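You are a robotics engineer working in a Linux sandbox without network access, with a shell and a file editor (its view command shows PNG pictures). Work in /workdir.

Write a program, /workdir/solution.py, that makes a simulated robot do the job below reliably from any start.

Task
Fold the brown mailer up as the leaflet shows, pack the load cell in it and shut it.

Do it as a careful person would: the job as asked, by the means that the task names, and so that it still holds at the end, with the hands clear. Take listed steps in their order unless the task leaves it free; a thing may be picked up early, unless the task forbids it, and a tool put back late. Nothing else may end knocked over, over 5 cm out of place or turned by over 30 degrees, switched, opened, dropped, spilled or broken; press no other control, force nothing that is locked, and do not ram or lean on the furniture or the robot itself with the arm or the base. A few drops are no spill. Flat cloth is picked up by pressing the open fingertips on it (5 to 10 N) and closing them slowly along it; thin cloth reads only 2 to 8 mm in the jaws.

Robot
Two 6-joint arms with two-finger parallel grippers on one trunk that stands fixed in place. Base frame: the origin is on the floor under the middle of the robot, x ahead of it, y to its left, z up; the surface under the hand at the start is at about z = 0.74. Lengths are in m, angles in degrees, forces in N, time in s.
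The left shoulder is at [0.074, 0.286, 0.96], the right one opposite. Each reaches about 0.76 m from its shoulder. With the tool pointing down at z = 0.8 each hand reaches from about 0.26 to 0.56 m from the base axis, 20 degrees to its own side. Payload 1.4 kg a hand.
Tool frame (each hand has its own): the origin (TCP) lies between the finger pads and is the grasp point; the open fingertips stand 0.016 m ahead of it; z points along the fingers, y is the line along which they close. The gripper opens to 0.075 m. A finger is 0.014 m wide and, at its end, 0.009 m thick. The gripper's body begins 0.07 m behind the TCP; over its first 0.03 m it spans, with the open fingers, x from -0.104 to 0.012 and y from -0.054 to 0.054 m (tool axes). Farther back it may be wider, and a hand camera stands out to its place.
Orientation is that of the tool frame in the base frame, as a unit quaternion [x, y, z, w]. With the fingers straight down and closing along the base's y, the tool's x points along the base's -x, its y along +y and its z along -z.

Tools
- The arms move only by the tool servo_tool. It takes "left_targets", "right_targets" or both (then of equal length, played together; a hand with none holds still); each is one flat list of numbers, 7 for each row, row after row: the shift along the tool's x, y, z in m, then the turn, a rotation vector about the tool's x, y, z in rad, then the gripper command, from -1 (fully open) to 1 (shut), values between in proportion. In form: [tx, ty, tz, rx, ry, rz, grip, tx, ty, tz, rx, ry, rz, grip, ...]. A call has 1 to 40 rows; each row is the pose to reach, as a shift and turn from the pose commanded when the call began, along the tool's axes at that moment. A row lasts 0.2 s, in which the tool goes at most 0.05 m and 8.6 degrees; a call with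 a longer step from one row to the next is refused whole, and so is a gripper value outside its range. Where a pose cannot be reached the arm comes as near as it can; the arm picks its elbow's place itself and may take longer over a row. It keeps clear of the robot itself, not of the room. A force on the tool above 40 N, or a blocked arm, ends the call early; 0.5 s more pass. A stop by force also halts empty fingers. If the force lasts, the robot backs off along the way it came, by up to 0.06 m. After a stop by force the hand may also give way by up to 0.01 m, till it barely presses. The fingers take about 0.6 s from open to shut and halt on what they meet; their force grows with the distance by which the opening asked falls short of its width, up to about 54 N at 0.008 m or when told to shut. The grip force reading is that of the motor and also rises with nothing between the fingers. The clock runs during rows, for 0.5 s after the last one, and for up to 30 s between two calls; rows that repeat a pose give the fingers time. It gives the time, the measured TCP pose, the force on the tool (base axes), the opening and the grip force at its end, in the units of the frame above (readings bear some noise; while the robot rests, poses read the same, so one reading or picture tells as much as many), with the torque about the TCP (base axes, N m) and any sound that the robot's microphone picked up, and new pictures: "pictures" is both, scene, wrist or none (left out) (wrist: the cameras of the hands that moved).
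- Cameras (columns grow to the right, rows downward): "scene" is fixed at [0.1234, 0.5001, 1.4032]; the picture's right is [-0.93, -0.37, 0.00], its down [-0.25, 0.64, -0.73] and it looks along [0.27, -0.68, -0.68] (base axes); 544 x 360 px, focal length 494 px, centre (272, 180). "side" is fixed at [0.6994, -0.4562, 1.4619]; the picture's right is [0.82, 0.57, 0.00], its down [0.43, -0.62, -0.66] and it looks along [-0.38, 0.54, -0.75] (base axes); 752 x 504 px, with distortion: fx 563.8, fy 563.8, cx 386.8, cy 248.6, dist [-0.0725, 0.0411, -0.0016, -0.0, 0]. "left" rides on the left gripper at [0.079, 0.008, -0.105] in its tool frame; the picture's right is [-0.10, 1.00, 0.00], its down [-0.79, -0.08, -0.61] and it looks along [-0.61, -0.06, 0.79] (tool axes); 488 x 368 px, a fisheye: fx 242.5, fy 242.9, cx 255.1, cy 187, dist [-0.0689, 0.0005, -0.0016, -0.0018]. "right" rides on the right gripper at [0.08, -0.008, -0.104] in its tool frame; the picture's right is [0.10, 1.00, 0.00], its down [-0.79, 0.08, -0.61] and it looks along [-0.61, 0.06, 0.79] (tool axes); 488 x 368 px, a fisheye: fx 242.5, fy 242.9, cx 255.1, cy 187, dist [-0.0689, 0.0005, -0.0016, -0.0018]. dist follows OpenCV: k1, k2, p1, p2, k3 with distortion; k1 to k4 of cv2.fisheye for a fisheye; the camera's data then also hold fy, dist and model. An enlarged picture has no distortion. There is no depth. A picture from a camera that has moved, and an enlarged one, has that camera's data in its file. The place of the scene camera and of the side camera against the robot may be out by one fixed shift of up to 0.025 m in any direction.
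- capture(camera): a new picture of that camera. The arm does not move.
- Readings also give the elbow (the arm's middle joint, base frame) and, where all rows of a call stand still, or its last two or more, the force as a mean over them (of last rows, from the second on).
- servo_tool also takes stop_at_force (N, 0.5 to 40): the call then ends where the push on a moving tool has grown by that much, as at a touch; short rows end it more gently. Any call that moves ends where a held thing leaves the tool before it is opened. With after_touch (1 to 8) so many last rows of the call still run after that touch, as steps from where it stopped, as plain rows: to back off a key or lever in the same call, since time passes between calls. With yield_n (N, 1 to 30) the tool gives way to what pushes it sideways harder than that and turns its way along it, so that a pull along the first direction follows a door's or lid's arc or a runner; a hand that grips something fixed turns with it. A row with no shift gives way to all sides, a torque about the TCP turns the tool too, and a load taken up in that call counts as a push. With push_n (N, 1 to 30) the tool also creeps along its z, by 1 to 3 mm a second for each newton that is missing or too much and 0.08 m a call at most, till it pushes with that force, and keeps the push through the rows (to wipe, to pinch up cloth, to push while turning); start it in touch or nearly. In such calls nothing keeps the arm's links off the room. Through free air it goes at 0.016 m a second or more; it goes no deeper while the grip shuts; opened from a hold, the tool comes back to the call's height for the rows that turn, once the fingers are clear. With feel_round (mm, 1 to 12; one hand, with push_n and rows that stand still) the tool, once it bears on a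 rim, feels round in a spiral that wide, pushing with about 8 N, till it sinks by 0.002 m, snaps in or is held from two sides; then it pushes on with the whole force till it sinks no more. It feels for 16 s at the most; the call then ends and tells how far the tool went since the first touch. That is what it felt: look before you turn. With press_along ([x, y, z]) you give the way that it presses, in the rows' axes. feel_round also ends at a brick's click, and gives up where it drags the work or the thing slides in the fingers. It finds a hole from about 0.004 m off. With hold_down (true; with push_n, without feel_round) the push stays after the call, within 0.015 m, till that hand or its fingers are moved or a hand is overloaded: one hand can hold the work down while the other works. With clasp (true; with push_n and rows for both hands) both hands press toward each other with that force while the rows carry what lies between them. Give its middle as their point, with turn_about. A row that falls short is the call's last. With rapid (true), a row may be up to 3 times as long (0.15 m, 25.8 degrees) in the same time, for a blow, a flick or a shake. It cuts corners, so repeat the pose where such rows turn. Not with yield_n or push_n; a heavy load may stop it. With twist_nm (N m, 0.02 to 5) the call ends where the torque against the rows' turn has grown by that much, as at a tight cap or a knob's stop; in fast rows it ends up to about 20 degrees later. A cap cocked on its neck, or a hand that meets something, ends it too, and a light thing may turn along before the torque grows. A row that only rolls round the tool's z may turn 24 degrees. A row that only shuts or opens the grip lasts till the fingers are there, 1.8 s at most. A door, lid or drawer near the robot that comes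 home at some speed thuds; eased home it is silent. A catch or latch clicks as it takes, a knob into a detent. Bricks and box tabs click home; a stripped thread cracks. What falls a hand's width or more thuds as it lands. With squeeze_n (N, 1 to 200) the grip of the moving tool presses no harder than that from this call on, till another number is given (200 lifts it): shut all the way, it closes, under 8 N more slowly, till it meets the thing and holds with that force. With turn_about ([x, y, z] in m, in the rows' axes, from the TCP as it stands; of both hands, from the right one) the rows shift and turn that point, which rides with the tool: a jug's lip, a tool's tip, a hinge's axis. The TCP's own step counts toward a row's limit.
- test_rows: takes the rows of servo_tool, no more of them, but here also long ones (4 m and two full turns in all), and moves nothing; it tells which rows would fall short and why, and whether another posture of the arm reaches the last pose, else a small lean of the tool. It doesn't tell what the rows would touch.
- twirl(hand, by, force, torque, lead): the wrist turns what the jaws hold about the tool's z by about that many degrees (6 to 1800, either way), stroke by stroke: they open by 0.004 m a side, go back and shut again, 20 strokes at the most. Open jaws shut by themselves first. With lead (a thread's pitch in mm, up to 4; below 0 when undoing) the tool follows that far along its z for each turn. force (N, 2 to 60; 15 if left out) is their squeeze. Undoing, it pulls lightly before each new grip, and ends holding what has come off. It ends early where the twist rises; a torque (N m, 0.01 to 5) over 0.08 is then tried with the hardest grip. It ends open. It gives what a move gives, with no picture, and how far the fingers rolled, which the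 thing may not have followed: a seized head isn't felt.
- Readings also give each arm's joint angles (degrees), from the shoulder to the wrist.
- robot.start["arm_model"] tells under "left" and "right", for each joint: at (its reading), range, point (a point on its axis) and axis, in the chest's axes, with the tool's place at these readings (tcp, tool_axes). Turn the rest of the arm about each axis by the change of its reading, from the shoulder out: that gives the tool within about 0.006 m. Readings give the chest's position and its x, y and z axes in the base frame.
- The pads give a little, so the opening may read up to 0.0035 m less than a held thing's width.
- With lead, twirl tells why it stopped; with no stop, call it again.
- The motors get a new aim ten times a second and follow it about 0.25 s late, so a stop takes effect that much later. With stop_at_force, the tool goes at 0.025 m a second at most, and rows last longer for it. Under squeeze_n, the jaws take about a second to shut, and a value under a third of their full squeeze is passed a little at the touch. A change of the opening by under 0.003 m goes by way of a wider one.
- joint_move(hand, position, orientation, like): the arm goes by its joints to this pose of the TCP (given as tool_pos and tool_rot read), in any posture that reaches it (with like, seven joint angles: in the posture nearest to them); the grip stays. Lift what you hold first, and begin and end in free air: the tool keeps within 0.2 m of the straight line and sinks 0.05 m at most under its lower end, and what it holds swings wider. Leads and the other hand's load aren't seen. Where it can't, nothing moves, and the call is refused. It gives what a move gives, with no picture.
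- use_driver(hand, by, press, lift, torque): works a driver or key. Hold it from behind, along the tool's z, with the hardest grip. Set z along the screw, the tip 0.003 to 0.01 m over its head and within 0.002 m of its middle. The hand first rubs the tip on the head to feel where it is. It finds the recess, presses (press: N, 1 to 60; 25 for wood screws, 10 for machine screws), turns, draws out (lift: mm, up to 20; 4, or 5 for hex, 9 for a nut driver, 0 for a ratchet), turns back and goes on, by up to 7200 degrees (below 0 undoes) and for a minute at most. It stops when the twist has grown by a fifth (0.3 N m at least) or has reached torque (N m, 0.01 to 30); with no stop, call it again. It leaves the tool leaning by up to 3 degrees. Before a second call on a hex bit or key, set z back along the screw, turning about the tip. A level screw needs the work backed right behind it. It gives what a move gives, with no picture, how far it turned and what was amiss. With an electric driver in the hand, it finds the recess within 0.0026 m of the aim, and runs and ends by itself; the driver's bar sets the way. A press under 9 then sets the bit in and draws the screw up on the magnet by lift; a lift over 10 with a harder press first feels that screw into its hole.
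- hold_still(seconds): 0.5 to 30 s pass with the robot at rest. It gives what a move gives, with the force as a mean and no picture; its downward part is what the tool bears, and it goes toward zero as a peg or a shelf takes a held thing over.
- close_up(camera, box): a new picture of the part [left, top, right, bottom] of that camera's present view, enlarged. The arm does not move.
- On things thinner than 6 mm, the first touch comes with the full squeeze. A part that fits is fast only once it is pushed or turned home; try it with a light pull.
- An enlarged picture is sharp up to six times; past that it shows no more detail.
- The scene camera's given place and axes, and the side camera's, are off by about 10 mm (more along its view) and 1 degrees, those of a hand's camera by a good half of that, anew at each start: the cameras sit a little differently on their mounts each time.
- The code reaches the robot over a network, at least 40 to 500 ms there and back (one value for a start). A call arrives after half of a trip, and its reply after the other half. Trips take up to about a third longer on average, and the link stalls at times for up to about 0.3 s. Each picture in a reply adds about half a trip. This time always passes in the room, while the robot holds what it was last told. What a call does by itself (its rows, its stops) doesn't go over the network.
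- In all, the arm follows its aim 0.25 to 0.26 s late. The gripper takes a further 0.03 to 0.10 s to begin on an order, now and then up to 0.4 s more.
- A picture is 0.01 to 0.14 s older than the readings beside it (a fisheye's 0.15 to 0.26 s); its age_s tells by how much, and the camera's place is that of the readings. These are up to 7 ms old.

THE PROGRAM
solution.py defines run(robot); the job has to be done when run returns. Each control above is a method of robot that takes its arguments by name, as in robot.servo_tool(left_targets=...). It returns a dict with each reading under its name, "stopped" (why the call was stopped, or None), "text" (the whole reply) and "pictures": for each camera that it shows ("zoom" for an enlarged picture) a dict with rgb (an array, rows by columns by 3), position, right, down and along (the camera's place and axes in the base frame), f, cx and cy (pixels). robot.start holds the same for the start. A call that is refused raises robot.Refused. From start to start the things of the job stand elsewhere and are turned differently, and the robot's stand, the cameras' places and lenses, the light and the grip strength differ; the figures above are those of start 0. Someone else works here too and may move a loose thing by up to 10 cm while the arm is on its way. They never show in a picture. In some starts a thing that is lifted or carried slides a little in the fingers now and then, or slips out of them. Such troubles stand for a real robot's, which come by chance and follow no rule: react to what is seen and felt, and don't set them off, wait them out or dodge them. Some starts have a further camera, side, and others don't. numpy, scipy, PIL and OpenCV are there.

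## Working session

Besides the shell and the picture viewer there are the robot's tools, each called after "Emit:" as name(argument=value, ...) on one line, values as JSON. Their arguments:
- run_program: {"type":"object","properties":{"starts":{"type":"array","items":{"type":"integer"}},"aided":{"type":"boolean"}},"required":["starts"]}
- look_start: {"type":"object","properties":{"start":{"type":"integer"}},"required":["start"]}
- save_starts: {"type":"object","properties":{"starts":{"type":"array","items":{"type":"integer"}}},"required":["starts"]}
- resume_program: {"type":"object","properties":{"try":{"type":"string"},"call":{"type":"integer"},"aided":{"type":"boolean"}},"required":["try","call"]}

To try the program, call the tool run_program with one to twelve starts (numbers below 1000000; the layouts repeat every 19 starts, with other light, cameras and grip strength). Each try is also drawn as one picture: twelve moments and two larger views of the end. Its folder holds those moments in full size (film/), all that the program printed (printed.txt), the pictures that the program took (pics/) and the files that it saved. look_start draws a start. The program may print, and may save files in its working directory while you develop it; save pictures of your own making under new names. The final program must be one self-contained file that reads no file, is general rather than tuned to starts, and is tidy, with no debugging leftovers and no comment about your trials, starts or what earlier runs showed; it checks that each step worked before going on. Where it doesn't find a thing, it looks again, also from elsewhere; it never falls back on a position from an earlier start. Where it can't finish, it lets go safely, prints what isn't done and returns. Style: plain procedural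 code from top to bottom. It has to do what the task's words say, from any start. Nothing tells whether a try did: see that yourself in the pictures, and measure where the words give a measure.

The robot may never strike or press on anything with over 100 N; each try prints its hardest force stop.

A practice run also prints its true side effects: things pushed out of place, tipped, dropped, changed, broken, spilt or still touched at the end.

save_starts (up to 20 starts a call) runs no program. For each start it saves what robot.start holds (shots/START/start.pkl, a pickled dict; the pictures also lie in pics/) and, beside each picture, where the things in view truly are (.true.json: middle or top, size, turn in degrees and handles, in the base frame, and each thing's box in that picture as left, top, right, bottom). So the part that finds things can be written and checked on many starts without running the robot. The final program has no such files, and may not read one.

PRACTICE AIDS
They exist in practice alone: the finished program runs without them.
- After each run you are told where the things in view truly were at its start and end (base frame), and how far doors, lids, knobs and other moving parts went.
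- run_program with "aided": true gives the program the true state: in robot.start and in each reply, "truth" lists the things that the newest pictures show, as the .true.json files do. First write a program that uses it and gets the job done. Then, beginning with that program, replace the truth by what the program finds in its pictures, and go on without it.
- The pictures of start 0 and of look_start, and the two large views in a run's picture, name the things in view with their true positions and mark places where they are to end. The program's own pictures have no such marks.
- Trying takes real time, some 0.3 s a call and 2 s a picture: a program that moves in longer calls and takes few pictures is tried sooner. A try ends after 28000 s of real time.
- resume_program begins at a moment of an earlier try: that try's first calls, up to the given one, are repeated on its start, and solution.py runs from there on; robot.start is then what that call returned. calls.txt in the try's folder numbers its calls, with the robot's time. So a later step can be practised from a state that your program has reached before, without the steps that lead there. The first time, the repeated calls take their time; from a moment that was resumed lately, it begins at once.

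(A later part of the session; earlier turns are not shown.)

View /workdir/pics/leaf.png

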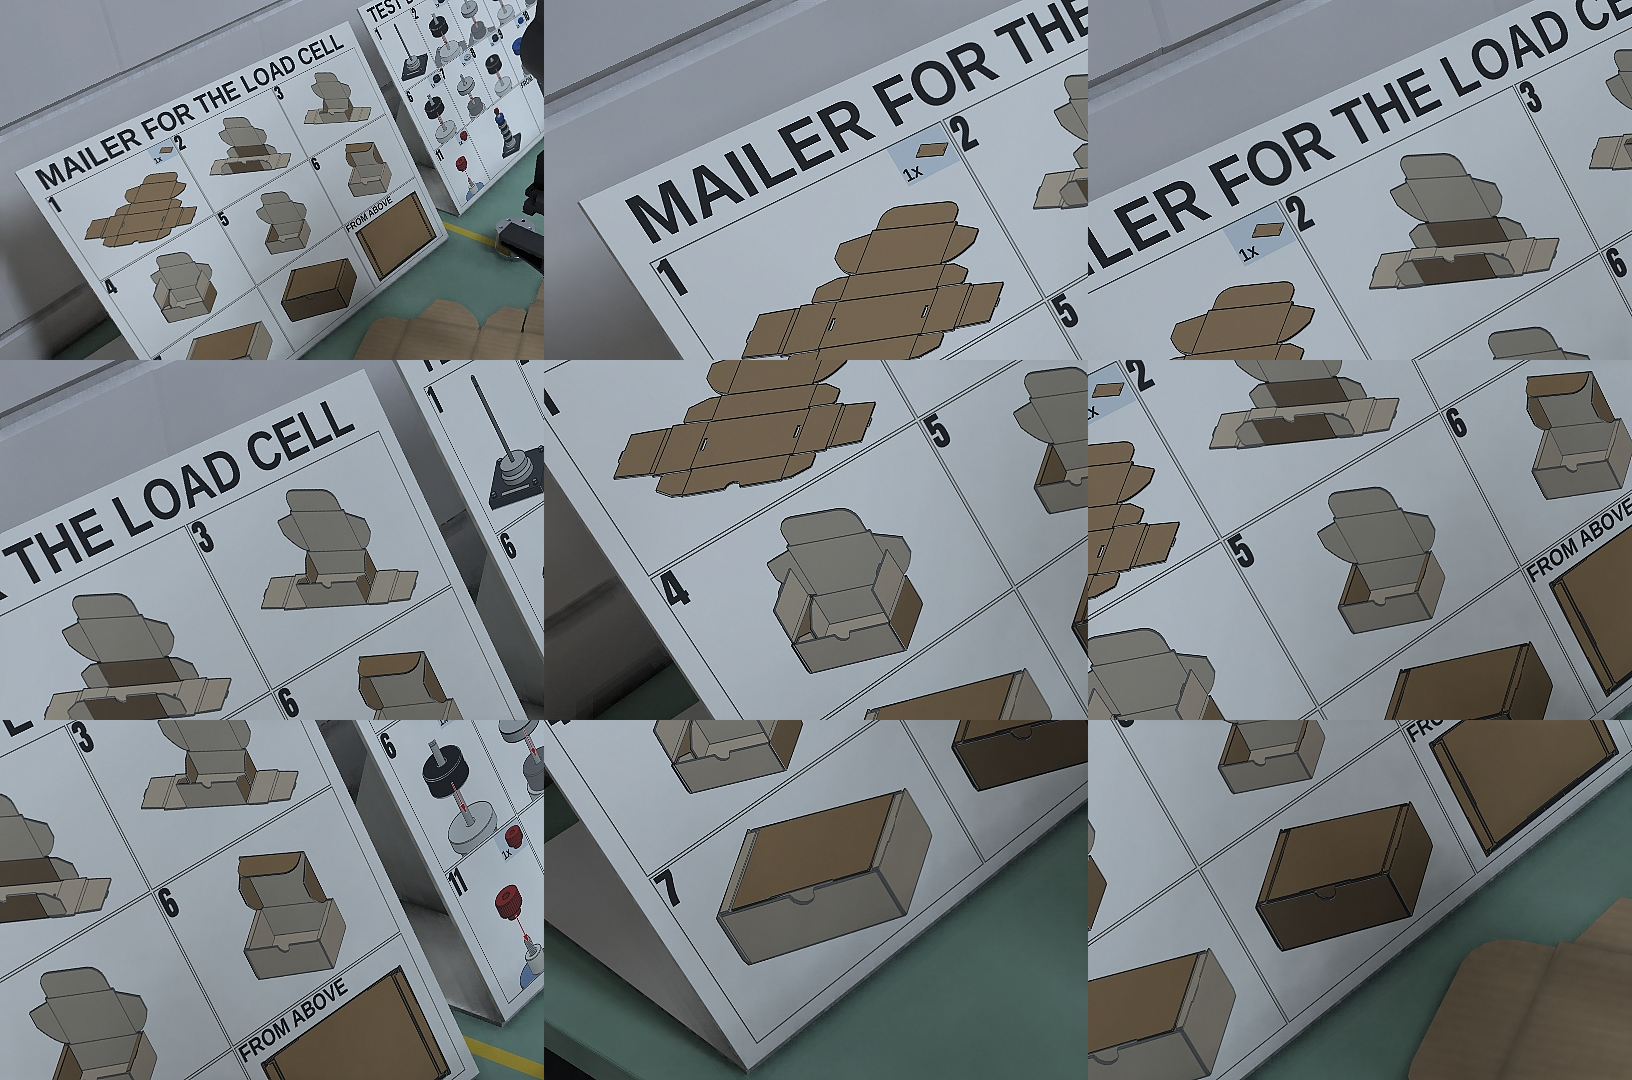

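View /workdir/runs/002_start10/film.png

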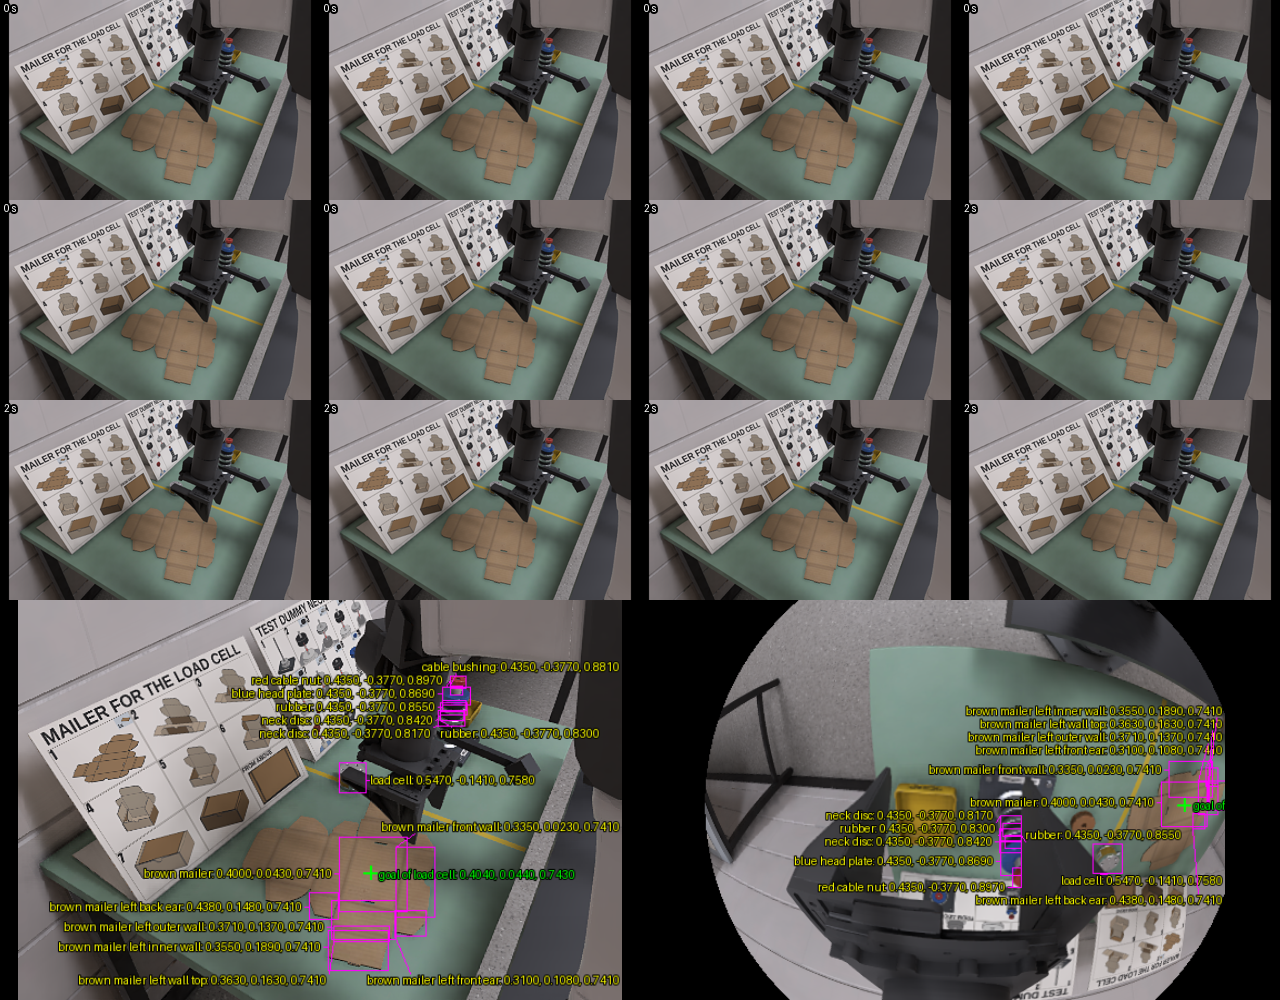

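```bash
cd /workdir; python3 - <<'E'
import json,glob,pickle,numpy as np,collections
acc=collections.defaultdict(list)
for s in range(19):
    th={}
    for f in glob.glob(f'shots/{s}/pics/*.true.json'):
        for t in json.load(open(f))['things']: th[t['name']]=t
    m=th['brown mailer'];c=np.array(m['centre']);a=np.radians(m['yaw'])
    R=np.array([[np.cos(a),-np.sin(a),0],[np.sin(a),np.cos(a),0],[0,0,1]])
    for n,t in th.items():
        if n.startswith('brown mailer '):
            for k in('centre','pivot','top'):
                if k in t: acc[n,k].append(R.T@(np.array(t[k])-c))
            if 'handles' in t: acc[n,'h'].append(R.T@(np.array(t['handles'][0])-c))
            if 'axis' in t: acc[n,'axis'].append(R.T@np.array(t['axis'])/1000)
            if 'shut_open' in t: acc[n,'so'].append(np.array(t['shut_open']+[t['now']])/1000)
    if s==0: print([ (n,t['centre']) for n,t in th.items() if 'centre' in t and 'mailer' not in n])
for k in sorted(acc): print(k,len(acc[k]),np.round(np.mean(acc[k],0)*1000,1))
E
cat runs/002_start10/calls.txt
```

```text
[('load cell', [0.368, -0.214, 0.758]), ('red cable nut', [0.385, -0.477, 0.897]), ('cable bushing', [0.385, -0.477, 0.881]), ('blue head plate', [0.385, -0.477, 0.869]), ('rubber', [0.385, -0.477, 0.855]), ('cracked rubber', [0.415, -0.337, 0.748])]
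('brown mailer back wall', 'axis') 10 [1. 0. 0.]
('brown mailer back wall', 'centre') 10 [ 0.  68.7  0. ]
('brown mailer back wall', 'pivot') 10 [ 0.2 44.2  0. ]
('brown mailer back wall', 'so') 10 [90.  0.  0.]
('brown mailer front wall', 'axis') 12 [-1. -0.  0.]
('brown mailer front wall', 'centre') 12 [  0.1 -67.9   0. ]
('brown mailer front wall', 'pivot') 12 [  0.2 -43.9   0. ]
('brown mailer front wall', 'so') 12 [90.  0.  0.]
('brown mailer inside', 'top') 19 [0.1 4.  2. ]
('brown mailer left back ear', 'axis') 11 [-0.  1.  0.]
('brown mailer left back ear', 'centre') 11 [-88.5  67.    0. ]
('brown mailer left back ear', 'h') 11 [-101.8   63.4    0. ]
('brown mailer left back ear', 'pivot') 11 [-69.9  69.5   0. ]
('brown mailer left back ear', 'so') 11 [90.  0.  0.]
('brown mailer left front ear', 'axis') 11 [0. 1. 0.]
('brown mailer left front ear', 'centre') 11 [-88.6 -66.7   0. ]
('brown mailer left front ear', 'h') 11 [-101.8  -63.     0. ]
('brown mailer left front ear', 'pivot') 11 [-69.8 -69.1   0. ]
('brown mailer left front ear', 'so') 11 [90.  0.  0.]
('brown mailer left inner wall', 'axis') 9 [0. 1. 0.]
('brown mailer left inner wall', 'centre') 9 [-1.528e+02  1.000e-01  0.000e+00]
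('brown mailer left inner wall', 'h') 9 [-169.3    0.2    0. ]
('brown mailer left inner wall', 'pivot') 9 [-129.2    0.2    0. ]
('brown mailer left inner wall', 'so') 9 [90.  0.  0.]
('brown mailer left lid wing', 'axis') 8 [0. 1. 0.]
('brown mailer left lid wing', 'centre') 8 [-79.  136.1   0. ]
('brown mailer left lid wing', 'h') 8 [-93.7 144.7   0. ]
('brown mailer left lid wing', 'pivot') 8 [-61.7 134.1   0. ]
('brown mailer left lid wing', 'so') 8 [90.  0.  0.]
('brown mailer left outer wall', 'axis') 13 [0. 1. 0.]
('brown mailer left outer wall', 'centre') 13 [-98.    0.3   0. ]
('brown mailer left outer wall', 'pivot') 13 [-73.3   0.3   0. ]
('brown mailer left outer wall', 'so') 13 [90.  0.  0.]
('brown mailer left wall top', 'axis') 11 [0. 1. 0.]
('brown mailer left wall top', 'centre') 11 [-125.8    0.5    0. ]
('brown mailer left wall top', 'pivot') 11 [-122.3    0.4    0. ]
('brown mailer left wall top', 'so') 11 [90.  0.  0.]
('brown mailer lid', 'axis') 6 [1. 0. 0.]
('brown mailer lid', 'centre') 6 [  0.2 135.6   0. ]
('brown mailer lid', 'pivot') 6 [ 0.1 93.3  0. ]
('brown mailer lid', 'so') 6 [90.  0.  0.]
('brown mailer right back ear', 'axis') 10 [-0. -1.  0.]
('brown mailer right back ear', 'centre') 10 [88.7 66.7  0. ]
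('brown mailer right back ear', 'h') 10 [102.   63.1   0. ]
('brown mailer right back ear', 'pivot') 10 [70.1 69.4  0. ]
('brown mailer right back ear', 'so') 10 [90.  0.  0.]
('brown mailer right front ear', 'axis') 10 [ 0. -1.  0.]
('brown mailer right front ear', 'centre') 10 [ 88.8 -66.8   0. ]
('brown mailer right front ear', 'h') 10 [102.1 -62.9   0. ]
('brown mailer right front ear', 'pivot') 10 [ 70.1 -69.1   0. ]
('brown mailer right front ear', 'so') 10 [90.  0.  0.]
('brown mailer right inner wall', 'axis') 11 [ 0. -1.  0.]
('brown mailer right inner wall', 'centre') 11 [153.  -0.   0.]
('brown mailer right inner wall', 'h') 11 [169.4  -0.2   0. ]
('brown mailer right inner wall', 'pivot') 11 [1.292e+02 1.000e-01 0.000e+00]
('brown mailer right inner wall', 'so') 11 [90.  0.  0.]
('brown mailer right lid wing', 'axis') 6 [-0. -1.  0.]
('brown mailer right lid wing', 'centre') 6 [ 79.8 135.5   0. ]
('brown mailer right lid wing', 'h') 6 [ 94.4 144.2   0. ]
('brown mailer right lid wing', 'pivot') 6 [ 62.3 133.7   0. ]
('brown mailer right lid wing', 'so') 6 [90.  0.  0.]
('brown mailer right outer wall', 'axis') 11 [ 0. -1.  0.]
('brown mailer right outer wall', 'centre') 11 [98.2  0.2  0. ]
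('brown mailer right outer wall', 'pivot') 11 [73.5  0.   0. ]
('brown mailer right outer wall', 'so') 11 [90.  0.  0.]
('brown mailer right wall top', 'axis') 11 [ 0. -1.  0.]
('brown mailer right wall top', 'centre') 11 [ 1.259e+02 -1.000e-01  0.000e+00]
('brown mailer right wall top', 'pivot') 11 [122.3  -0.    0. ]
('brown mailer right wall top', 'so') 11 [90.  0.  0.]
('brown mailer tuck flap', 'axis') 5 [ 1. -0.  0.]
('brown mailer tuck flap', 'centre') 5 [  0.5 198.6   0. ]
('brown mailer tuck flap', 'h') 5 [  0.5 212.1   0. ]
('brown mailer tuck flap', 'pivot') 5 [  0.5 177.6   0. ]
('brown mailer tuck flap', 'so') 5 [90.  0.  0.]
1 0.1 s close_up
2 0.3 s close_up
3 0.5 s close_up
4 0.7 s close_up
5 0.8 s close_up
6 1.0 s close_up
7 1.2 s close_up
8 1.4 s close_up
9 1.6 s close_up
10 1.7 s close_up
```

```bash
cd /workdir; cat > solution.py <<'E'
import numpy as np, pickle
def run(robot):
    P=[]
    def z(box,c='side'):
        r=robot.close_up(camera=c,box=box); P.append(r['pictures']['zoom'])
    z([370,190,630,420])
    for x in (380,460,540):
        for y in (200,270,340):
            z([x-10,y-5,x+110,y+75])
    z([340,180,400,220])
    pickle.dump((P,robot.start['truth'],robot.start['pictures']),open('z.pkl','wb'))
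    print(robot.start['truth'])
E
```

```text
(no output)
```

Emit:
run_program(starts=[17], aided=true)

```text
start 17: the program ran to its end; ended at 5 s after 11 calls; force stops 0; side effects: none; picture: runs/003_start17/film.png
truly, at the start (base frame, m): brown mailer middle [0.491, 0.187, 0.741], turned 132.0 degrees; load cell middle [0.59, -0.086, 0.758], turned -166.0 degrees; brown mailer inside top [0.488, 0.184, 0.743], turned 132.0 degrees; red cable nut middle [0.485, -0.277, 0.897], turned -90.0 degrees; cable bushing middle [0.485, -0.277, 0.881], turned -90.0 degrees; blue head plate middle [0.485, -0.277, 0.869], turned -90.0 degrees; rubber middle [0.485, -0.277, 0.855], turned -90.0 degrees; neck disc middle [0.485, -0.277, 0.842], turned -90.0 degrees; rubber middle [0.485, -0.277, 0.83], turned -90.0 degrees; neck disc middle [0.485, -0.277, 0.817], turned -90.0 degrees; brown mailer right back ear middle [0.383, 0.209, 0.741], turned to 0.0 degrees (shut 90.0, open 0.0); brown mailer right inner wall middle [0.39, 0.301, 0.741], turned to -0.0 degrees (shut 90.0, open 0.0); rubber middle [0.485, -0.277, 0.805], turned -90.0 degrees; brown mailer right lid wing middle [0.337, 0.156, 0.741], turned to 0.0 degrees (shut 90.0, open 0.0); brown mailer right wall top middle [0.408, 0.281, 0.741], turned to -0.0 degrees (shut 90.0, open 0.0); neck disc middle [0.485, -0.277, 0.792], turned -90.0 degrees
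truly, at the end (base frame, m): brown mailer middle [0.491, 0.187, 0.741], turned 132.0 degrees; load cell middle [0.59, -0.086, 0.758], turned -166.0 degrees; brown mailer inside top [0.488, 0.184, 0.743], turned 132.0 degrees; red cable nut middle [0.485, -0.277, 0.897], turned -90.0 degrees; cable bushing middle [0.485, -0.277, 0.881], turned -90.0 degrees; blue head plate middle [0.485, -0.277, 0.869], turned -90.0 degrees; rubber middle [0.485, -0.277, 0.855], turned -90.0 degrees; neck disc middle [0.485, -0.277, 0.842], turned -90.0 degrees; rubber middle [0.485, -0.277, 0.83], turned -90.0 degrees; neck disc middle [0.485, -0.277, 0.817], turned -90.0 degrees; brown mailer right back ear middle [0.383, 0.209, 0.741], turned to 0.0 degrees (shut 90.0, open 0.0); brown mailer right inner wall middle [0.39, 0.301, 0.741], turned to -0.0 degrees (shut 90.0, open 0.0); rubber middle [0.485, -0.277, 0.805], turned -90.0 degrees; brown mailer right lid wing middle [0.337, 0.156, 0.741], turned to 0.0 degrees (shut 90.0, open 0.0); brown mailer right wall top middle [0.408, 0.281, 0.741], turned to -0.0 degrees (shut 90.0, open 0.0); neck disc middle [0.485, -0.277, 0.792], turned -90.0 degrees
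truly, parts that move: brown mailer right back ear turns from 90 (shut) to 0 (open) degrees: 0 at the start, 0 to 0 on the way, 0 at the end; brown mailer right inner wall turns from 90 (shut) to 0 (open) degrees: -0 at the start, -0 to -0 on the way, -0 at the end; brown mailer right lid wing turns from 90 (shut) to 0 (open) degrees: 0 at the start, 0 to 0 on the way, 0 at the end; brown mailer right wall top turns from 90 (shut) to 0 (open) degrees: -0 at the start, -0 to -0 on the way, -0 at the end
1, 0.187, 0.741], 'size': [0.146, 0.088, 0.003], 'yaw': 132.0, 'tilt': 0, 'foot_top_z': [0.74, 0.743]}, {'name': 'load cell', 'centre': [0.59, -0.086, 0.758], 'size': [0.052, 0.06, 0.036], 'yaw': -166.0, 'tilt': 0, 'foot_top_z': [0.74, 0.776]}, {'name': 'brown mailer inside', 'top': [0.488, 0.184, 0.743], 'size': [0.102, 0.061], 'yaw': 132.0}, {'name': 'red cable nut', 'centre': [0.485, -0.277, 0.897], 'size': [0.03, 0.03, 0.017], 'yaw': -90.0, 'tilt': 0, 'foot_top_z': [0.888, 0.905]}, {'name': 'cable bushing', 'centre': [0.485, -0.277, 0.881], 'size': [0.022, 0.022, 0.014], 'yaw': -90.0, 'tilt': 0, 'foot_top_z': [0.874, 0.888]}, {'name': 'blue head plate', 'centre': [0.485, -0.277, 0.869], 'size': [0.057, 0.057, 0.012], 'yaw': -90.0, 'tilt': 0, 'foot_top_z': [0.862, 0.875]}, {'name': 'rubber', 'centre': [0.485, -0.277, 0.855], 'size': [0.048, 0.048, 0.016], 'yaw': -90.0, 'tilt': 0, 'foot_top_z': [0.847, 0.863]}, {'name': 'neck disc', 'centre': [0.485, -0.277, 0.842], 'size': [0.057, 0.057, 0.009], 'yaw': -90.0, 'tilt': 0, 'foot_top_z': [0.838, 0.847]}, {'name': 'rubber', 'centre': [0.485, -0.277, 0.83], 'size': [0.048, 0.048, 0.016], 'yaw': -90.0, 'tilt': 0, 'foot_top_z': [0.822, 0.838]}, {'name': 'neck disc', 'centre': [0.485, -0.277, 0.817], 'size': [0.057, 0.057, 0.009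], 'yaw': -90.0, 'tilt': 0, 'foot_top_z': [0.813, 0.822]}, {'name': 'brown mailer right back ear', 'centre': [0.383, 0.209, 0.741], 'handles': [[0.376, 0.221, 0.741]], 'moves': 'turns', 'axis': [0.75, 0.66, 0.0], 'pivot': [0.393, 0.193, 0.741], 'now': 0.0, 'shut_open': [90.0, 0.0]}, {'name': 'brown mailer right inner wall', 'centre': [0.39, 0.301, 0.741], 'handles': [[0.379, 0.314, 0.741]], 'moves': 'turns', 'axis': [0.75, 0.66, 0.0], 'pivot': [0.406, 0.284, 0.741], 'now': -0.0, 'shut_open': [90.0, 0.0]}, {'name': 'rubber', 'centre': [0.485, -0.277, 0.805], 'size': [0.048, 0.048, 0.016], 'yaw': -90.0, 'tilt': 0, 'foot_top_z': [0.797, 0.813]}, {'name': 'brown mailer right lid wing', 'centre': [0.337, 0.156, 0.741], 'handles': [[0.321, 0.161, 0.741]], 'moves': 'turns', 'axis': [0.75, 0.66, 0.0], 'pivot': [0.35, 0.145, 0.741], 'now': 0.0, 'shut_open': [90.0, 0.0]}, {'name': 'brown mailer right wall top', 'centre': [0.408, 0.281, 0.741], 'moves': 'turns', 'axis': [0.75, 0.66, 0.0], 'pivot': [0.41, 0.278, 0.741], 'now': -0.0, 'shut_open': [90.0, 0.0]}, {'name': 'neck disc', 'centre': [0.485, -0.277, 0.792], 'size': [0.057, 0.057, 0.009], 'yaw': -90.0, 'tilt': 0, 'foot_top_z': [0.788, 0.797]}]
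```

```bash
cd /workdir; ls runs/003_start17; cat > tools_rect.py <<'E'
import pickle,cv2,numpy as np
P,tr,st=pickle.load(open('runs/003_start17/z.pkl','rb'))
def proj(p,X):
    d=X-p['position']; z=d@p['along']
    return np.stack([p['cx']+p['f']*(d@p['right'])/z,p['cy']+p['f']*(d@p['down'])/z],-1)
a=np.radians(132);R=np.array([[np.cos(a),-np.sin(a),0],[np.sin(a),np.cos(a),0],[0,0,1]]);c=np.array([.491,.187,.743])
S=4
u,v=np.meshgrid(np.arange(-210,210,1/S),np.arange(250,-120,-1/S))
X=np.stack([u,v,0*u],-1)/1000@R.T+c
out=None
for p in P[:10]:
    q=proj(p,X).astype(np.float32)
    im=cv2.remap(p['rgb'],q[...,0],q[...,1],cv2.INTER_CUBIC)
    h,w=p['rgb'].shape[:2]
    ok=(q[...,0]>3)&(q[...,0]<w-3)&(q[...,1]>3)&(q[...,1]<h-3)
    if out is None: out=im
    out[ok]=im[ok]
cv2.imwrite('pics/rect.png',np.clip(out[...,::-1]*1.7,0,255).astype(np.uint8))
E
python3 tools_rect.py
```

```text
calls.txt
film
film.png
pics
printed.txt
solution.py
z.pkl
```

View /workdir/pics/rect.png

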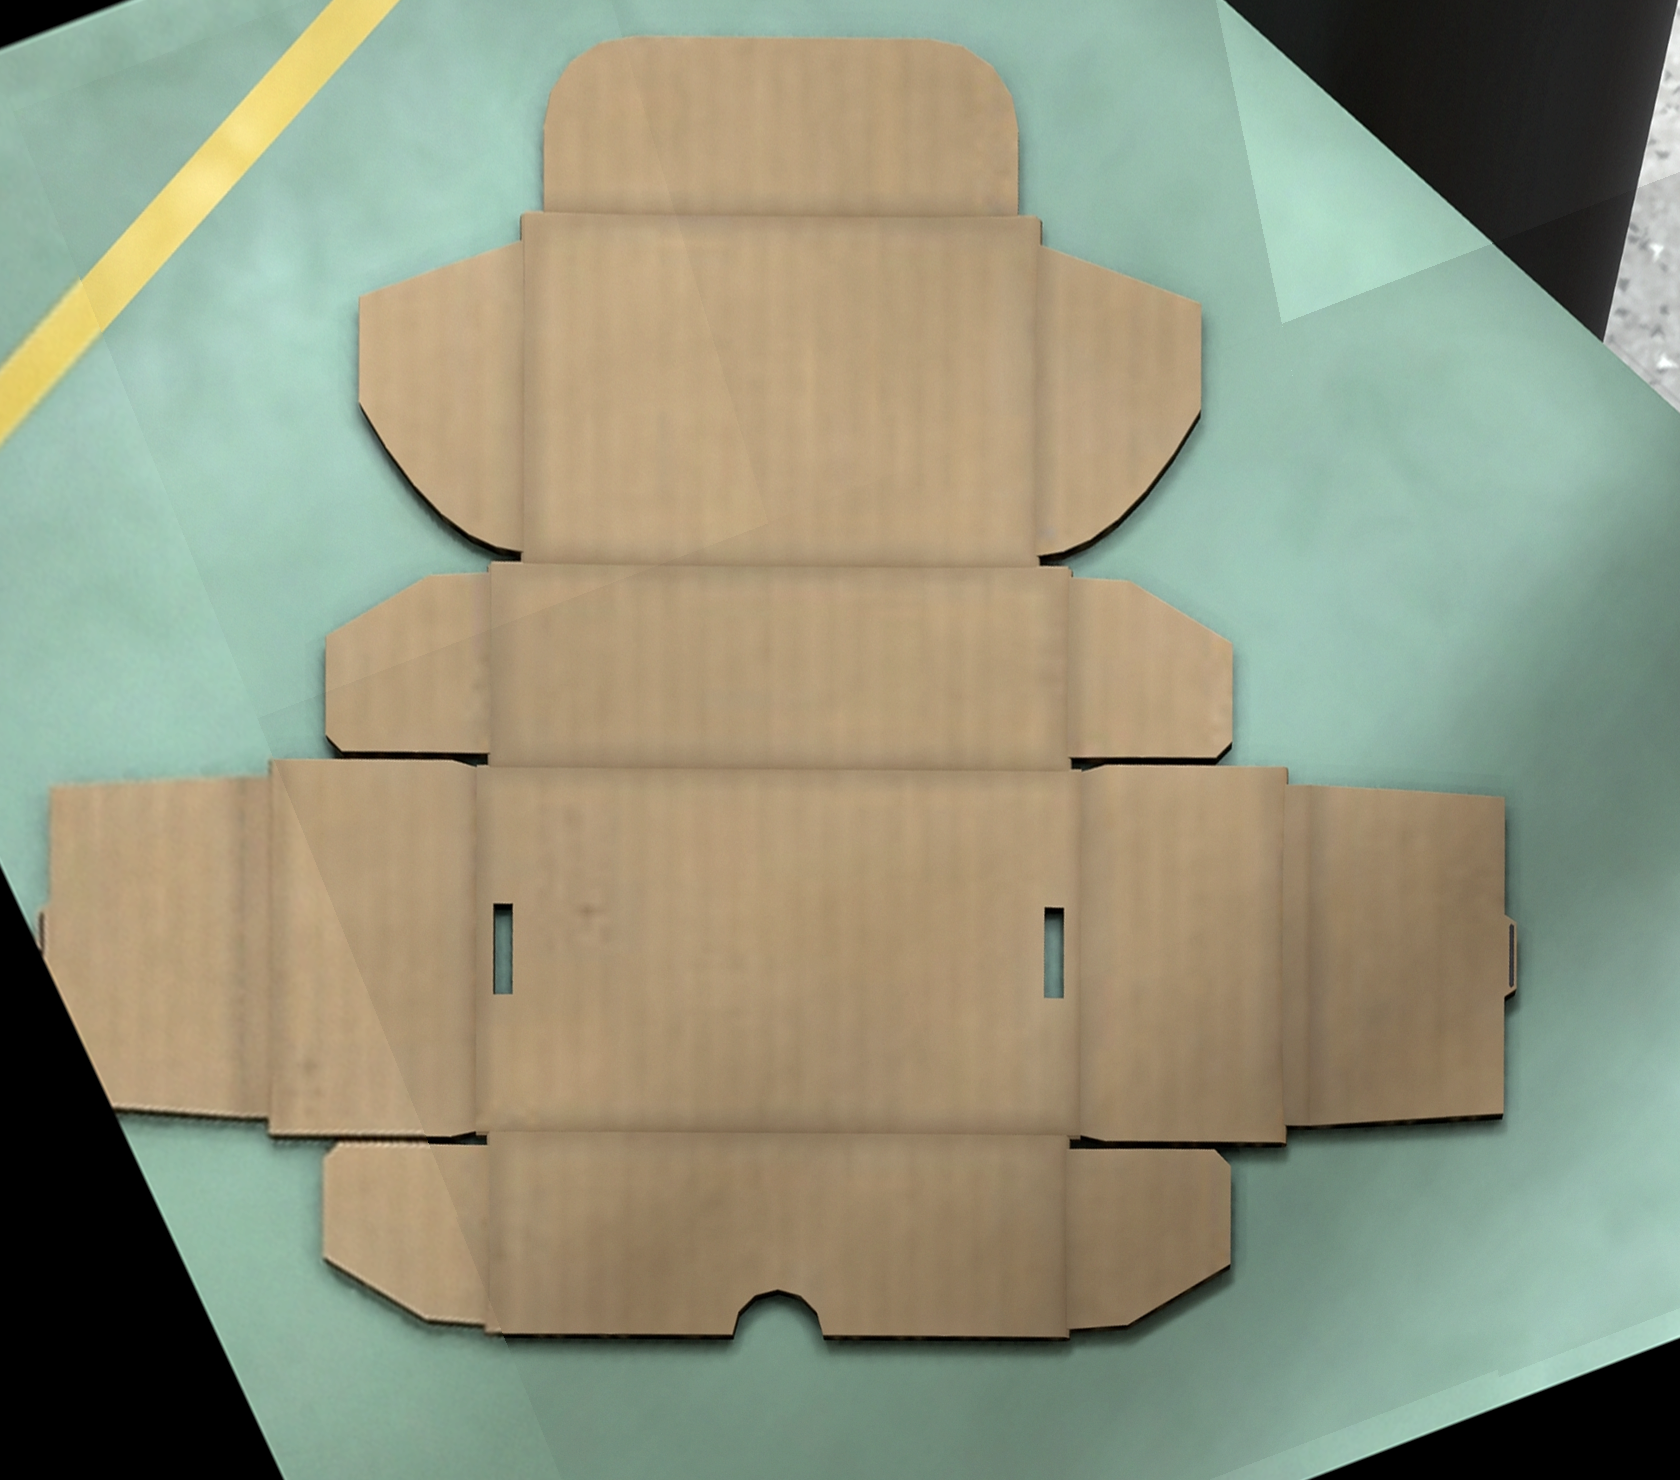

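```bash
cd /workdir; cat > solution.py <<'E'
import numpy as np, pickle
from scipy.spatial.transform import Rotation as Rot
def run(robot):
    P=[]
    def z(box,c='side'):
        r=robot.close_up(camera=c,box=box); P.append(r['pictures']['zoom'])
    z([300,0,640,250])
    z([420,100,560,230])
    z([150,100,400,300],'left')
    r=robot.servo_tool(left_targets=[0,0,0,0,0,0,1]*3,right_targets=sum([[0,0,0,0,0,-0.15*i,-1] for i in range(1,11)],[]),pictures='wrist')
    print(r['text']); print(r.keys())
    z([300,0,640,250])
    z([420,100,560,230])
    z([200,100,330,250],'left')
    r=robot.servo_tool(right_targets=[0,0,0,0,0,0,1]*3)
    z([420,100,560,230])
    print(r['text'])
    r=robot.test_rows(left_targets=[0,0,0.2,0,0,0,1, -0.4,0,0.2,0,0,0,1]); print(r)
    r=robot.hold_still(seconds=1); print(r['text'])
E
```

```text
(no output)
```

Emit:
run_program(starts=[9], aided=true)

```text
start 9: the program crashed; ended at 1 s after 4 calls; force stops 0; side effects: none; picture: runs/004_start9/film.png
truly, at the start (base frame, m): brown mailer middle [0.247, 0.026, 0.741], turned -53.0 degrees; load cell middle [0.415, -0.17, 0.758], turned 161.0 degrees; brown mailer inside top [0.25, 0.028, 0.743], turned -53.0 degrees; brown mailer back wall middle [0.302, 0.067, 0.741], turned to -0.0 degrees (shut 90.0, open 0.0); brown mailer lid middle [0.356, 0.107, 0.741], turned to -0.0 degrees (shut 90.0, open 0.0); brown mailer right inner wall middle [0.338, -0.097, 0.741], turned to -0.0 degrees (shut 90.0, open 0.0); brown mailer left lid wing middle [0.309, 0.171, 0.741], turned to 0.0 degrees (shut 90.0, open 0.0); brown mailer left back ear middle [0.248, 0.137, 0.741], turned to 0.0 degrees (shut 90.0, open 0.0); brown mailer right lid wing middle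 [0.403, 0.044, 0.741], turned to 0.0 degrees (shut 90.0, open 0.0); brown mailer right back ear middle [0.353, -0.005, 0.741], turned to 0.0 degrees (shut 90.0, open 0.0); brown mailer right wall top middle [0.322, -0.075, 0.741], turned to -0.0 degrees (shut 90.0, open 0.0); brown mailer tuck flap middle [0.406, 0.145, 0.741], turned to -0.0 degrees (shut 90.0, open 0.0); brown mailer right outer wall middle [0.306, -0.053, 0.741], turned to -0.0 degrees (shut 90.0, open 0.0); brown mailer left outer wall middle [0.188, 0.105, 0.741], turned to -0.0 degrees (shut 90.0, open 0.0); brown mailer right front ear middle [0.246, -0.085, 0.741], turned to -0.0 degrees (shut 90.0, open 0.0); brown mailer left wall top middle [0.172, 0.127, 0.741], turned to -0.0 degrees (shut 90.0, open 0.0)
truly, at the end (base frame, m): brown mailer middle [0.247, 0.026, 0.741], turned -53.0 degrees; load cell middle [0.415, -0.17, 0.758], turned 161.0 degrees; brown mailer inside top [0.25, 0.028, 0.743], turned -53.0 degrees; brown mailer back wall middle [0.302, 0.067, 0.741], turned to -0.0 degrees (shut 90.0, open 0.0); brown mailer lid middle [0.356, 0.107, 0.741], turned to -0.0 degrees (shut 90.0, open 0.0); brown mailer right inner wall middle [0.338, -0.097, 0.741], turned to -0.0 degrees (shut 90.0, open 0.0); brown mailer left lid wing middle [0.309, 0.171, 0.741], turned to 0.0 degrees (shut 90.0, open 0.0); brown mailer left back ear middle [0.248, 0.137, 0.741], turned to 0.0 degrees (shut 90.0, open 0.0); brown mailer right lid wing middle [0.403, 0.044, 0.741], turned to 0.0 degrees (shut 90.0, open 0.0); brown mailer right back ear middle [0.353, -0.005, 0.741], turned to 0.0 degrees (shut 90.0, open 0.0); brown mailer right wall top middle [0.322, -0.075, 0.741], turned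 to -0.0 degrees (shut 90.0, open 0.0); brown mailer tuck flap middle [0.406, 0.145, 0.741], turned to -0.0 degrees (shut 90.0, open 0.0); brown mailer right outer wall middle [0.306, -0.053, 0.741], turned to -0.0 degrees (shut 90.0, open 0.0); brown mailer left outer wall middle [0.188, 0.105, 0.741], turned to -0.0 degrees (shut 90.0, open 0.0); brown mailer right front ear middle [0.246, -0.085, 0.741], turned to -0.0 degrees (shut 90.0, open 0.0); brown mailer left wall top middle [0.172, 0.127, 0.741], turned to -0.0 degrees (shut 90.0, open 0.0)
truly, parts that move: brown mailer back wall turns from 90 (shut) to 0 (open) degrees: -0 at the start, -0 to -0 on the way, -0 at the end; brown mailer lid turns from 90 (shut) to 0 (open) degrees: -0 at the start, -0 to -0 on the way, -0 at the end; brown mailer right inner wall turns from 90 (shut) to 0 (open) degrees: -0 at the start, -0 to -0 on the way, -0 at the end; brown mailer left lid wing turns from 90 (shut) to 0 (open) degrees: 0 at the start, 0 to 0 on the way, 0 at the end; brown mailer left back ear turns from 90 (shut) to 0 (open) degrees: 0 at the start, 0 to 0 on the way, 0 at the end; brown mailer right lid wing turns from 90 (shut) to 0 (open) degrees: 0 at the start, 0 to 0 on the way, 0 at the end; brown mailer right back ear turns from 90 (shut) to 0 (open) degrees: 0 at the start, 0 to 0 on the way, 0 at the end; brown mailer right wall top turns from 90 (shut) to 0 (open) degrees: -0 at the start, -0 to -0 on the way, -0 at the end
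Traceback (most recent call last):
  File "solution.py", line 10, in run
    r=robot.servo_tool(left_targets=[0,0,0,0,0,0,1]*3,right_targets=sum([[0,0,0,0,0,-0.15*i,-1] for i in range(1,11)],[]),pictures='wrist')
Refused: give rows for one hand, or as many for the one as for the other
```

```bash
cd /workdir; sed -i 's/left_targets=\[0,0,0,0,0,0,1\]\*3,right/left_targets=[0,0,0,0,0,0,1]*10,right/' solution.py
```

```text
(no output)
```

Emit:
run_program(starts=[9])

```text
start 9: the program ran to its end; ended at 9 s after 11 calls; force stops 0; side effects: none; picture: runs/005_start9/film.png
truly, at the start (base frame, m): brown mailer middle [0.247, 0.026, 0.741], turned -53.0 degrees; load cell middle [0.415, -0.17, 0.758], turned 161.0 degrees; brown mailer inside top [0.25, 0.028, 0.743], turned -53.0 degrees; brown mailer back wall middle [0.302, 0.067, 0.741], turned to -0.0 degrees (shut 90.0, open 0.0); brown mailer lid middle [0.356, 0.107, 0.741], turned to -0.0 degrees (shut 90.0, open 0.0); brown mailer right inner wall middle [0.338, -0.097, 0.741], turned to -0.0 degrees (shut 90.0, open 0.0); brown mailer left lid wing middle [0.309, 0.171, 0.741], turned to 0.0 degrees (shut 90.0, open 0.0); brown mailer left back ear middle [0.248, 0.137, 0.741], turned to 0.0 degrees (shut 90.0, open 0.0); brown mailer right lid wing middle [0.403, 0.044, 0.741], turned to 0.0 degrees (shut 90.0, open 0.0); brown mailer right back ear middle [0.353, -0.005, 0.741], turned to 0.0 degrees (shut 90.0, open 0.0); brown mailer right wall top middle [0.322, -0.075, 0.741], turned to -0.0 degrees (shut 90.0, open 0.0); brown mailer tuck flap middle [0.406, 0.145, 0.741], turned to -0.0 degrees (shut 90.0, open 0.0); brown mailer right outer wall middle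 [0.306, -0.053, 0.741], turned to -0.0 degrees (shut 90.0, open 0.0); brown mailer left outer wall middle [0.188, 0.105, 0.741], turned to -0.0 degrees (shut 90.0, open 0.0); brown mailer right front ear middle [0.246, -0.085, 0.741], turned to -0.0 degrees (shut 90.0, open 0.0); brown mailer left wall top middle [0.172, 0.127, 0.741], turned to -0.0 degrees (shut 90.0, open 0.0)
truly, at the end (base frame, m): brown mailer middle [0.247, 0.026, 0.741], turned -53.0 degrees; load cell middle [0.415, -0.17, 0.758], turned 161.0 degrees; brown mailer inside top [0.25, 0.028, 0.743], turned -53.0 degrees; brown mailer back wall middle [0.302, 0.067, 0.741], turned to -0.0 degrees (shut 90.0, open 0.0); brown mailer lid middle [0.356, 0.107, 0.741], turned to -0.0 degrees (shut 90.0, open 0.0); brown mailer right inner wall middle [0.338, -0.097, 0.741], turned to -0.0 degrees (shut 90.0, open 0.0); brown mailer left lid wing middle [0.309, 0.171, 0.741], turned to 0.0 degrees (shut 90.0, open 0.0); brown mailer left back ear middle [0.248, 0.137, 0.741], turned to 0.0 degrees (shut 90.0, open 0.0); brown mailer right lid wing middle [0.403, 0.044, 0.741], turned to 0.0 degrees (shut 90.0, open 0.0); brown mailer right back ear middle [0.353, -0.005, 0.741], turned to 0.0 degrees (shut 90.0, open 0.0); brown mailer right wall top middle [0.322, -0.075, 0.741], turned to -0.0 degrees (shut 90.0, open 0.0); brown mailer tuck flap middle [0.406, 0.145, 0.741], turned to -0.0 degrees (shut 90.0, open 0.0); brown mailer right outer wall middle [0.306, -0.053, 0.741], turned to -0.0 degrees (shut 90.0, open 0.0); brown mailer left outer wall middle [0.188, 0.105, 0.741], turned to -0.0 degrees (shut 90.0, open 0.0); brown mailer right front ear middle [0.246, -0.085, 0.741], turned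 to -0.0 degrees (shut 90.0, open 0.0); brown mailer left wall top middle [0.172, 0.127, 0.741], turned to -0.0 degrees (shut 90.0, open 0.0)
truly, parts that move: brown mailer back wall turns from 90 (shut) to 0 (open) degrees: -0 at the start, -0 to -0 on the way, -0 at the end; brown mailer lid turns from 90 (shut) to 0 (open) degrees: -0 at the start, -0 to -0 on the way, -0 at the end; brown mailer right inner wall turns from 90 (shut) to 0 (open) degrees: -0 at the start, -0 to -0 on the way, -0 at the end; brown mailer left lid wing turns from 90 (shut) to 0 (open) degrees: 0 at the start, 0 to 0 on the way, 0 at the end; brown mailer left back ear turns from 90 (shut) to 0 (open) degrees: 0 at the start, 0 to 0 on the way, 0 at the end; brown mailer right lid wing turns from 90 (shut) to 0 (open) degrees: 0 at the start, 0 to 0 on the way, 0 at the end; brown mailer right back ear turns from 90 (shut) to 0 (open) degrees: 0 at the start, 0 to 0 on the way, 0 at the end; brown mailer right wall top turns from 90 (shut) to 0 (open) degrees: -0 at the start, -0 to -0 on the way, -0 at the end
, 'text', 'clock', 'left_tool_pos', 'left_tool_rot', 'left_wrist_force', 'left_ft_torque', 'left_opening', 'left_grip_force', 'left_joint angles', 'left_elbow', 'right_tool_pos', 'right_tool_rot', 'right_wrist_force', 'right_ft_torque', 'right_opening', 'right_grip_force', 'right_joint angles', 'right_elbow', "left joints allow a turn about the tool's z of", "right joints allow a turn about the tool's z of", 'chest position', 'chest axes', 'pictures'])
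clock: 6.4
left_tool_pos: [0.3219, 0.0905, 0.9518]
left_tool_rot: [0.0, 1.0, 0.004, -0.001]
left_wrist_force: [-0.2, 0.2, 1.1]
left_mean force: [0.07, 0.18, 0.15]
left_ft_torque: [-0.01, -0.03, -0.01]
left_opening: 0.0
left_grip_force: 44.5
left_joint angles: [34.6, 22.3, 0.0, 84.3, 73.8, 90.4, 34.5]
left_elbow: [0.1588, 0.2319, 1.2039]
right_tool_pos: [0.3521, -0.1768, 0.9514]
right_tool_rot: [-0.68, 0.733, 0.004, -0.002]
right_wrist_force: [0.0, -0.5, -1.4]
right_mean force: [0.14, 0.04, -0.14]
right_ft_torque: [-0.01, 0.0, -0.04]
right_opening: 0.0
right_grip_force: 45.2
right_joint angles: [29.3, 15.3, 0.0, 93.6, 71.4, 89.7, -56.3]
right_elbow: [0.1388, -0.2546, 1.2138]
right joints allow a turn about the tool's z of: [180.0, -60.0]
chest position: [-0.0001, 0.0001, 0.9602]
chest axes: [[1.0, 0.0, 0.0], [0.0, 1.0, 0.0], [0.0, 0.0, 1.0]]
{'stopped': None, 'text': "left hand would fall short: row 2 (row 2: the arm can't take that pose from this posture; short by 0.213 m and 0.0 degrees; no clear posture reaches the last pose from here)", 'left hand would fall short': "row 2 (row 2: the arm can't take that pose from this posture; short by 0.213 m and 0.0 degrees; no clear posture reaches the last pose from here)", 'pictures': {}}
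clock: 8.7
left_tool_pos: [0.3219, 0.0905, 0.9518]
left_tool_rot: [0.0, 1.0, 0.004, -0.001]
left_wrist_force: [-0.7, 0.9, -0.1]
left_mean force: [-0.04, 0.14, -0.13]
left_ft_torque: [0.02, 0.01, 0.05]
left_opening: 0.0
left_grip_force: 44.2
left_joint angles: [34.6, 22.3, 0.0, 84.3, 73.8, 90.4, 34.5]
left_elbow: [0.1588, 0.2319, 1.2039]
right_tool_pos: [0.3521, -0.1768, 0.9515]
right_tool_rot: [-0.68, 0.733, 0.004, -0.002]
right_wrist_force: [0.0, -0.2, 0.1]
right_mean force: [-0.34, -0.55, -0.12]
right_ft_torque: [-0.02, -0.02, -0.04]
right_opening: 0.0
right_grip_force: 45.1
right_joint angles: [29.3, 15.3, 0.0, 93.6, 71.4, 89.7, -56.3]
right_elbow: [0.1388, -0.2546, 1.2138]
chest position: [-0.0001, 0.0001, 0.9602]
chest axes: [[1.0, 0.0, 0.0], [0.0, 1.0, 0.0], [0.0, 0.0, 1.0]]
```

```bash
cd /workdir; cat > sheet.py <<'E'
import cv2,glob,numpy as np,sys,os
# usage: sheet.py out cols width files...
out,cols,w=sys.argv[1],int(sys.argv[2]),int(sys.argv[3]); fs=sys.argv[4:]
ims=[]
h=None
for f in fs:
    im=cv2.imread(f)
    if h is None: h=int(im.shape[0]*w/im.shape[1])
    im=cv2.resize(im,(w,h),interpolation=cv2.INTER_AREA)
    g=float(os.environ.get('G',0.75)); im=(255*(im/255.)**g).astype(np.uint8)
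    cv2.putText(im,os.path.basename(f)[:-4],(4,16),0,0.5,(0,255,255),1); ims.append(im)
while len(ims)%cols: ims.append(np.zeros_like(ims[0]))
cv2.imwrite(out,np.vstack([np.hstack(ims[i:i+cols]) for i in range(0,len(ims),cols)]))
E
G=0.55 python3 sheet.py pics/a.png 3 544 runs/005_start9/pics/00[1-9]*.png
```

```text
(no output)
```

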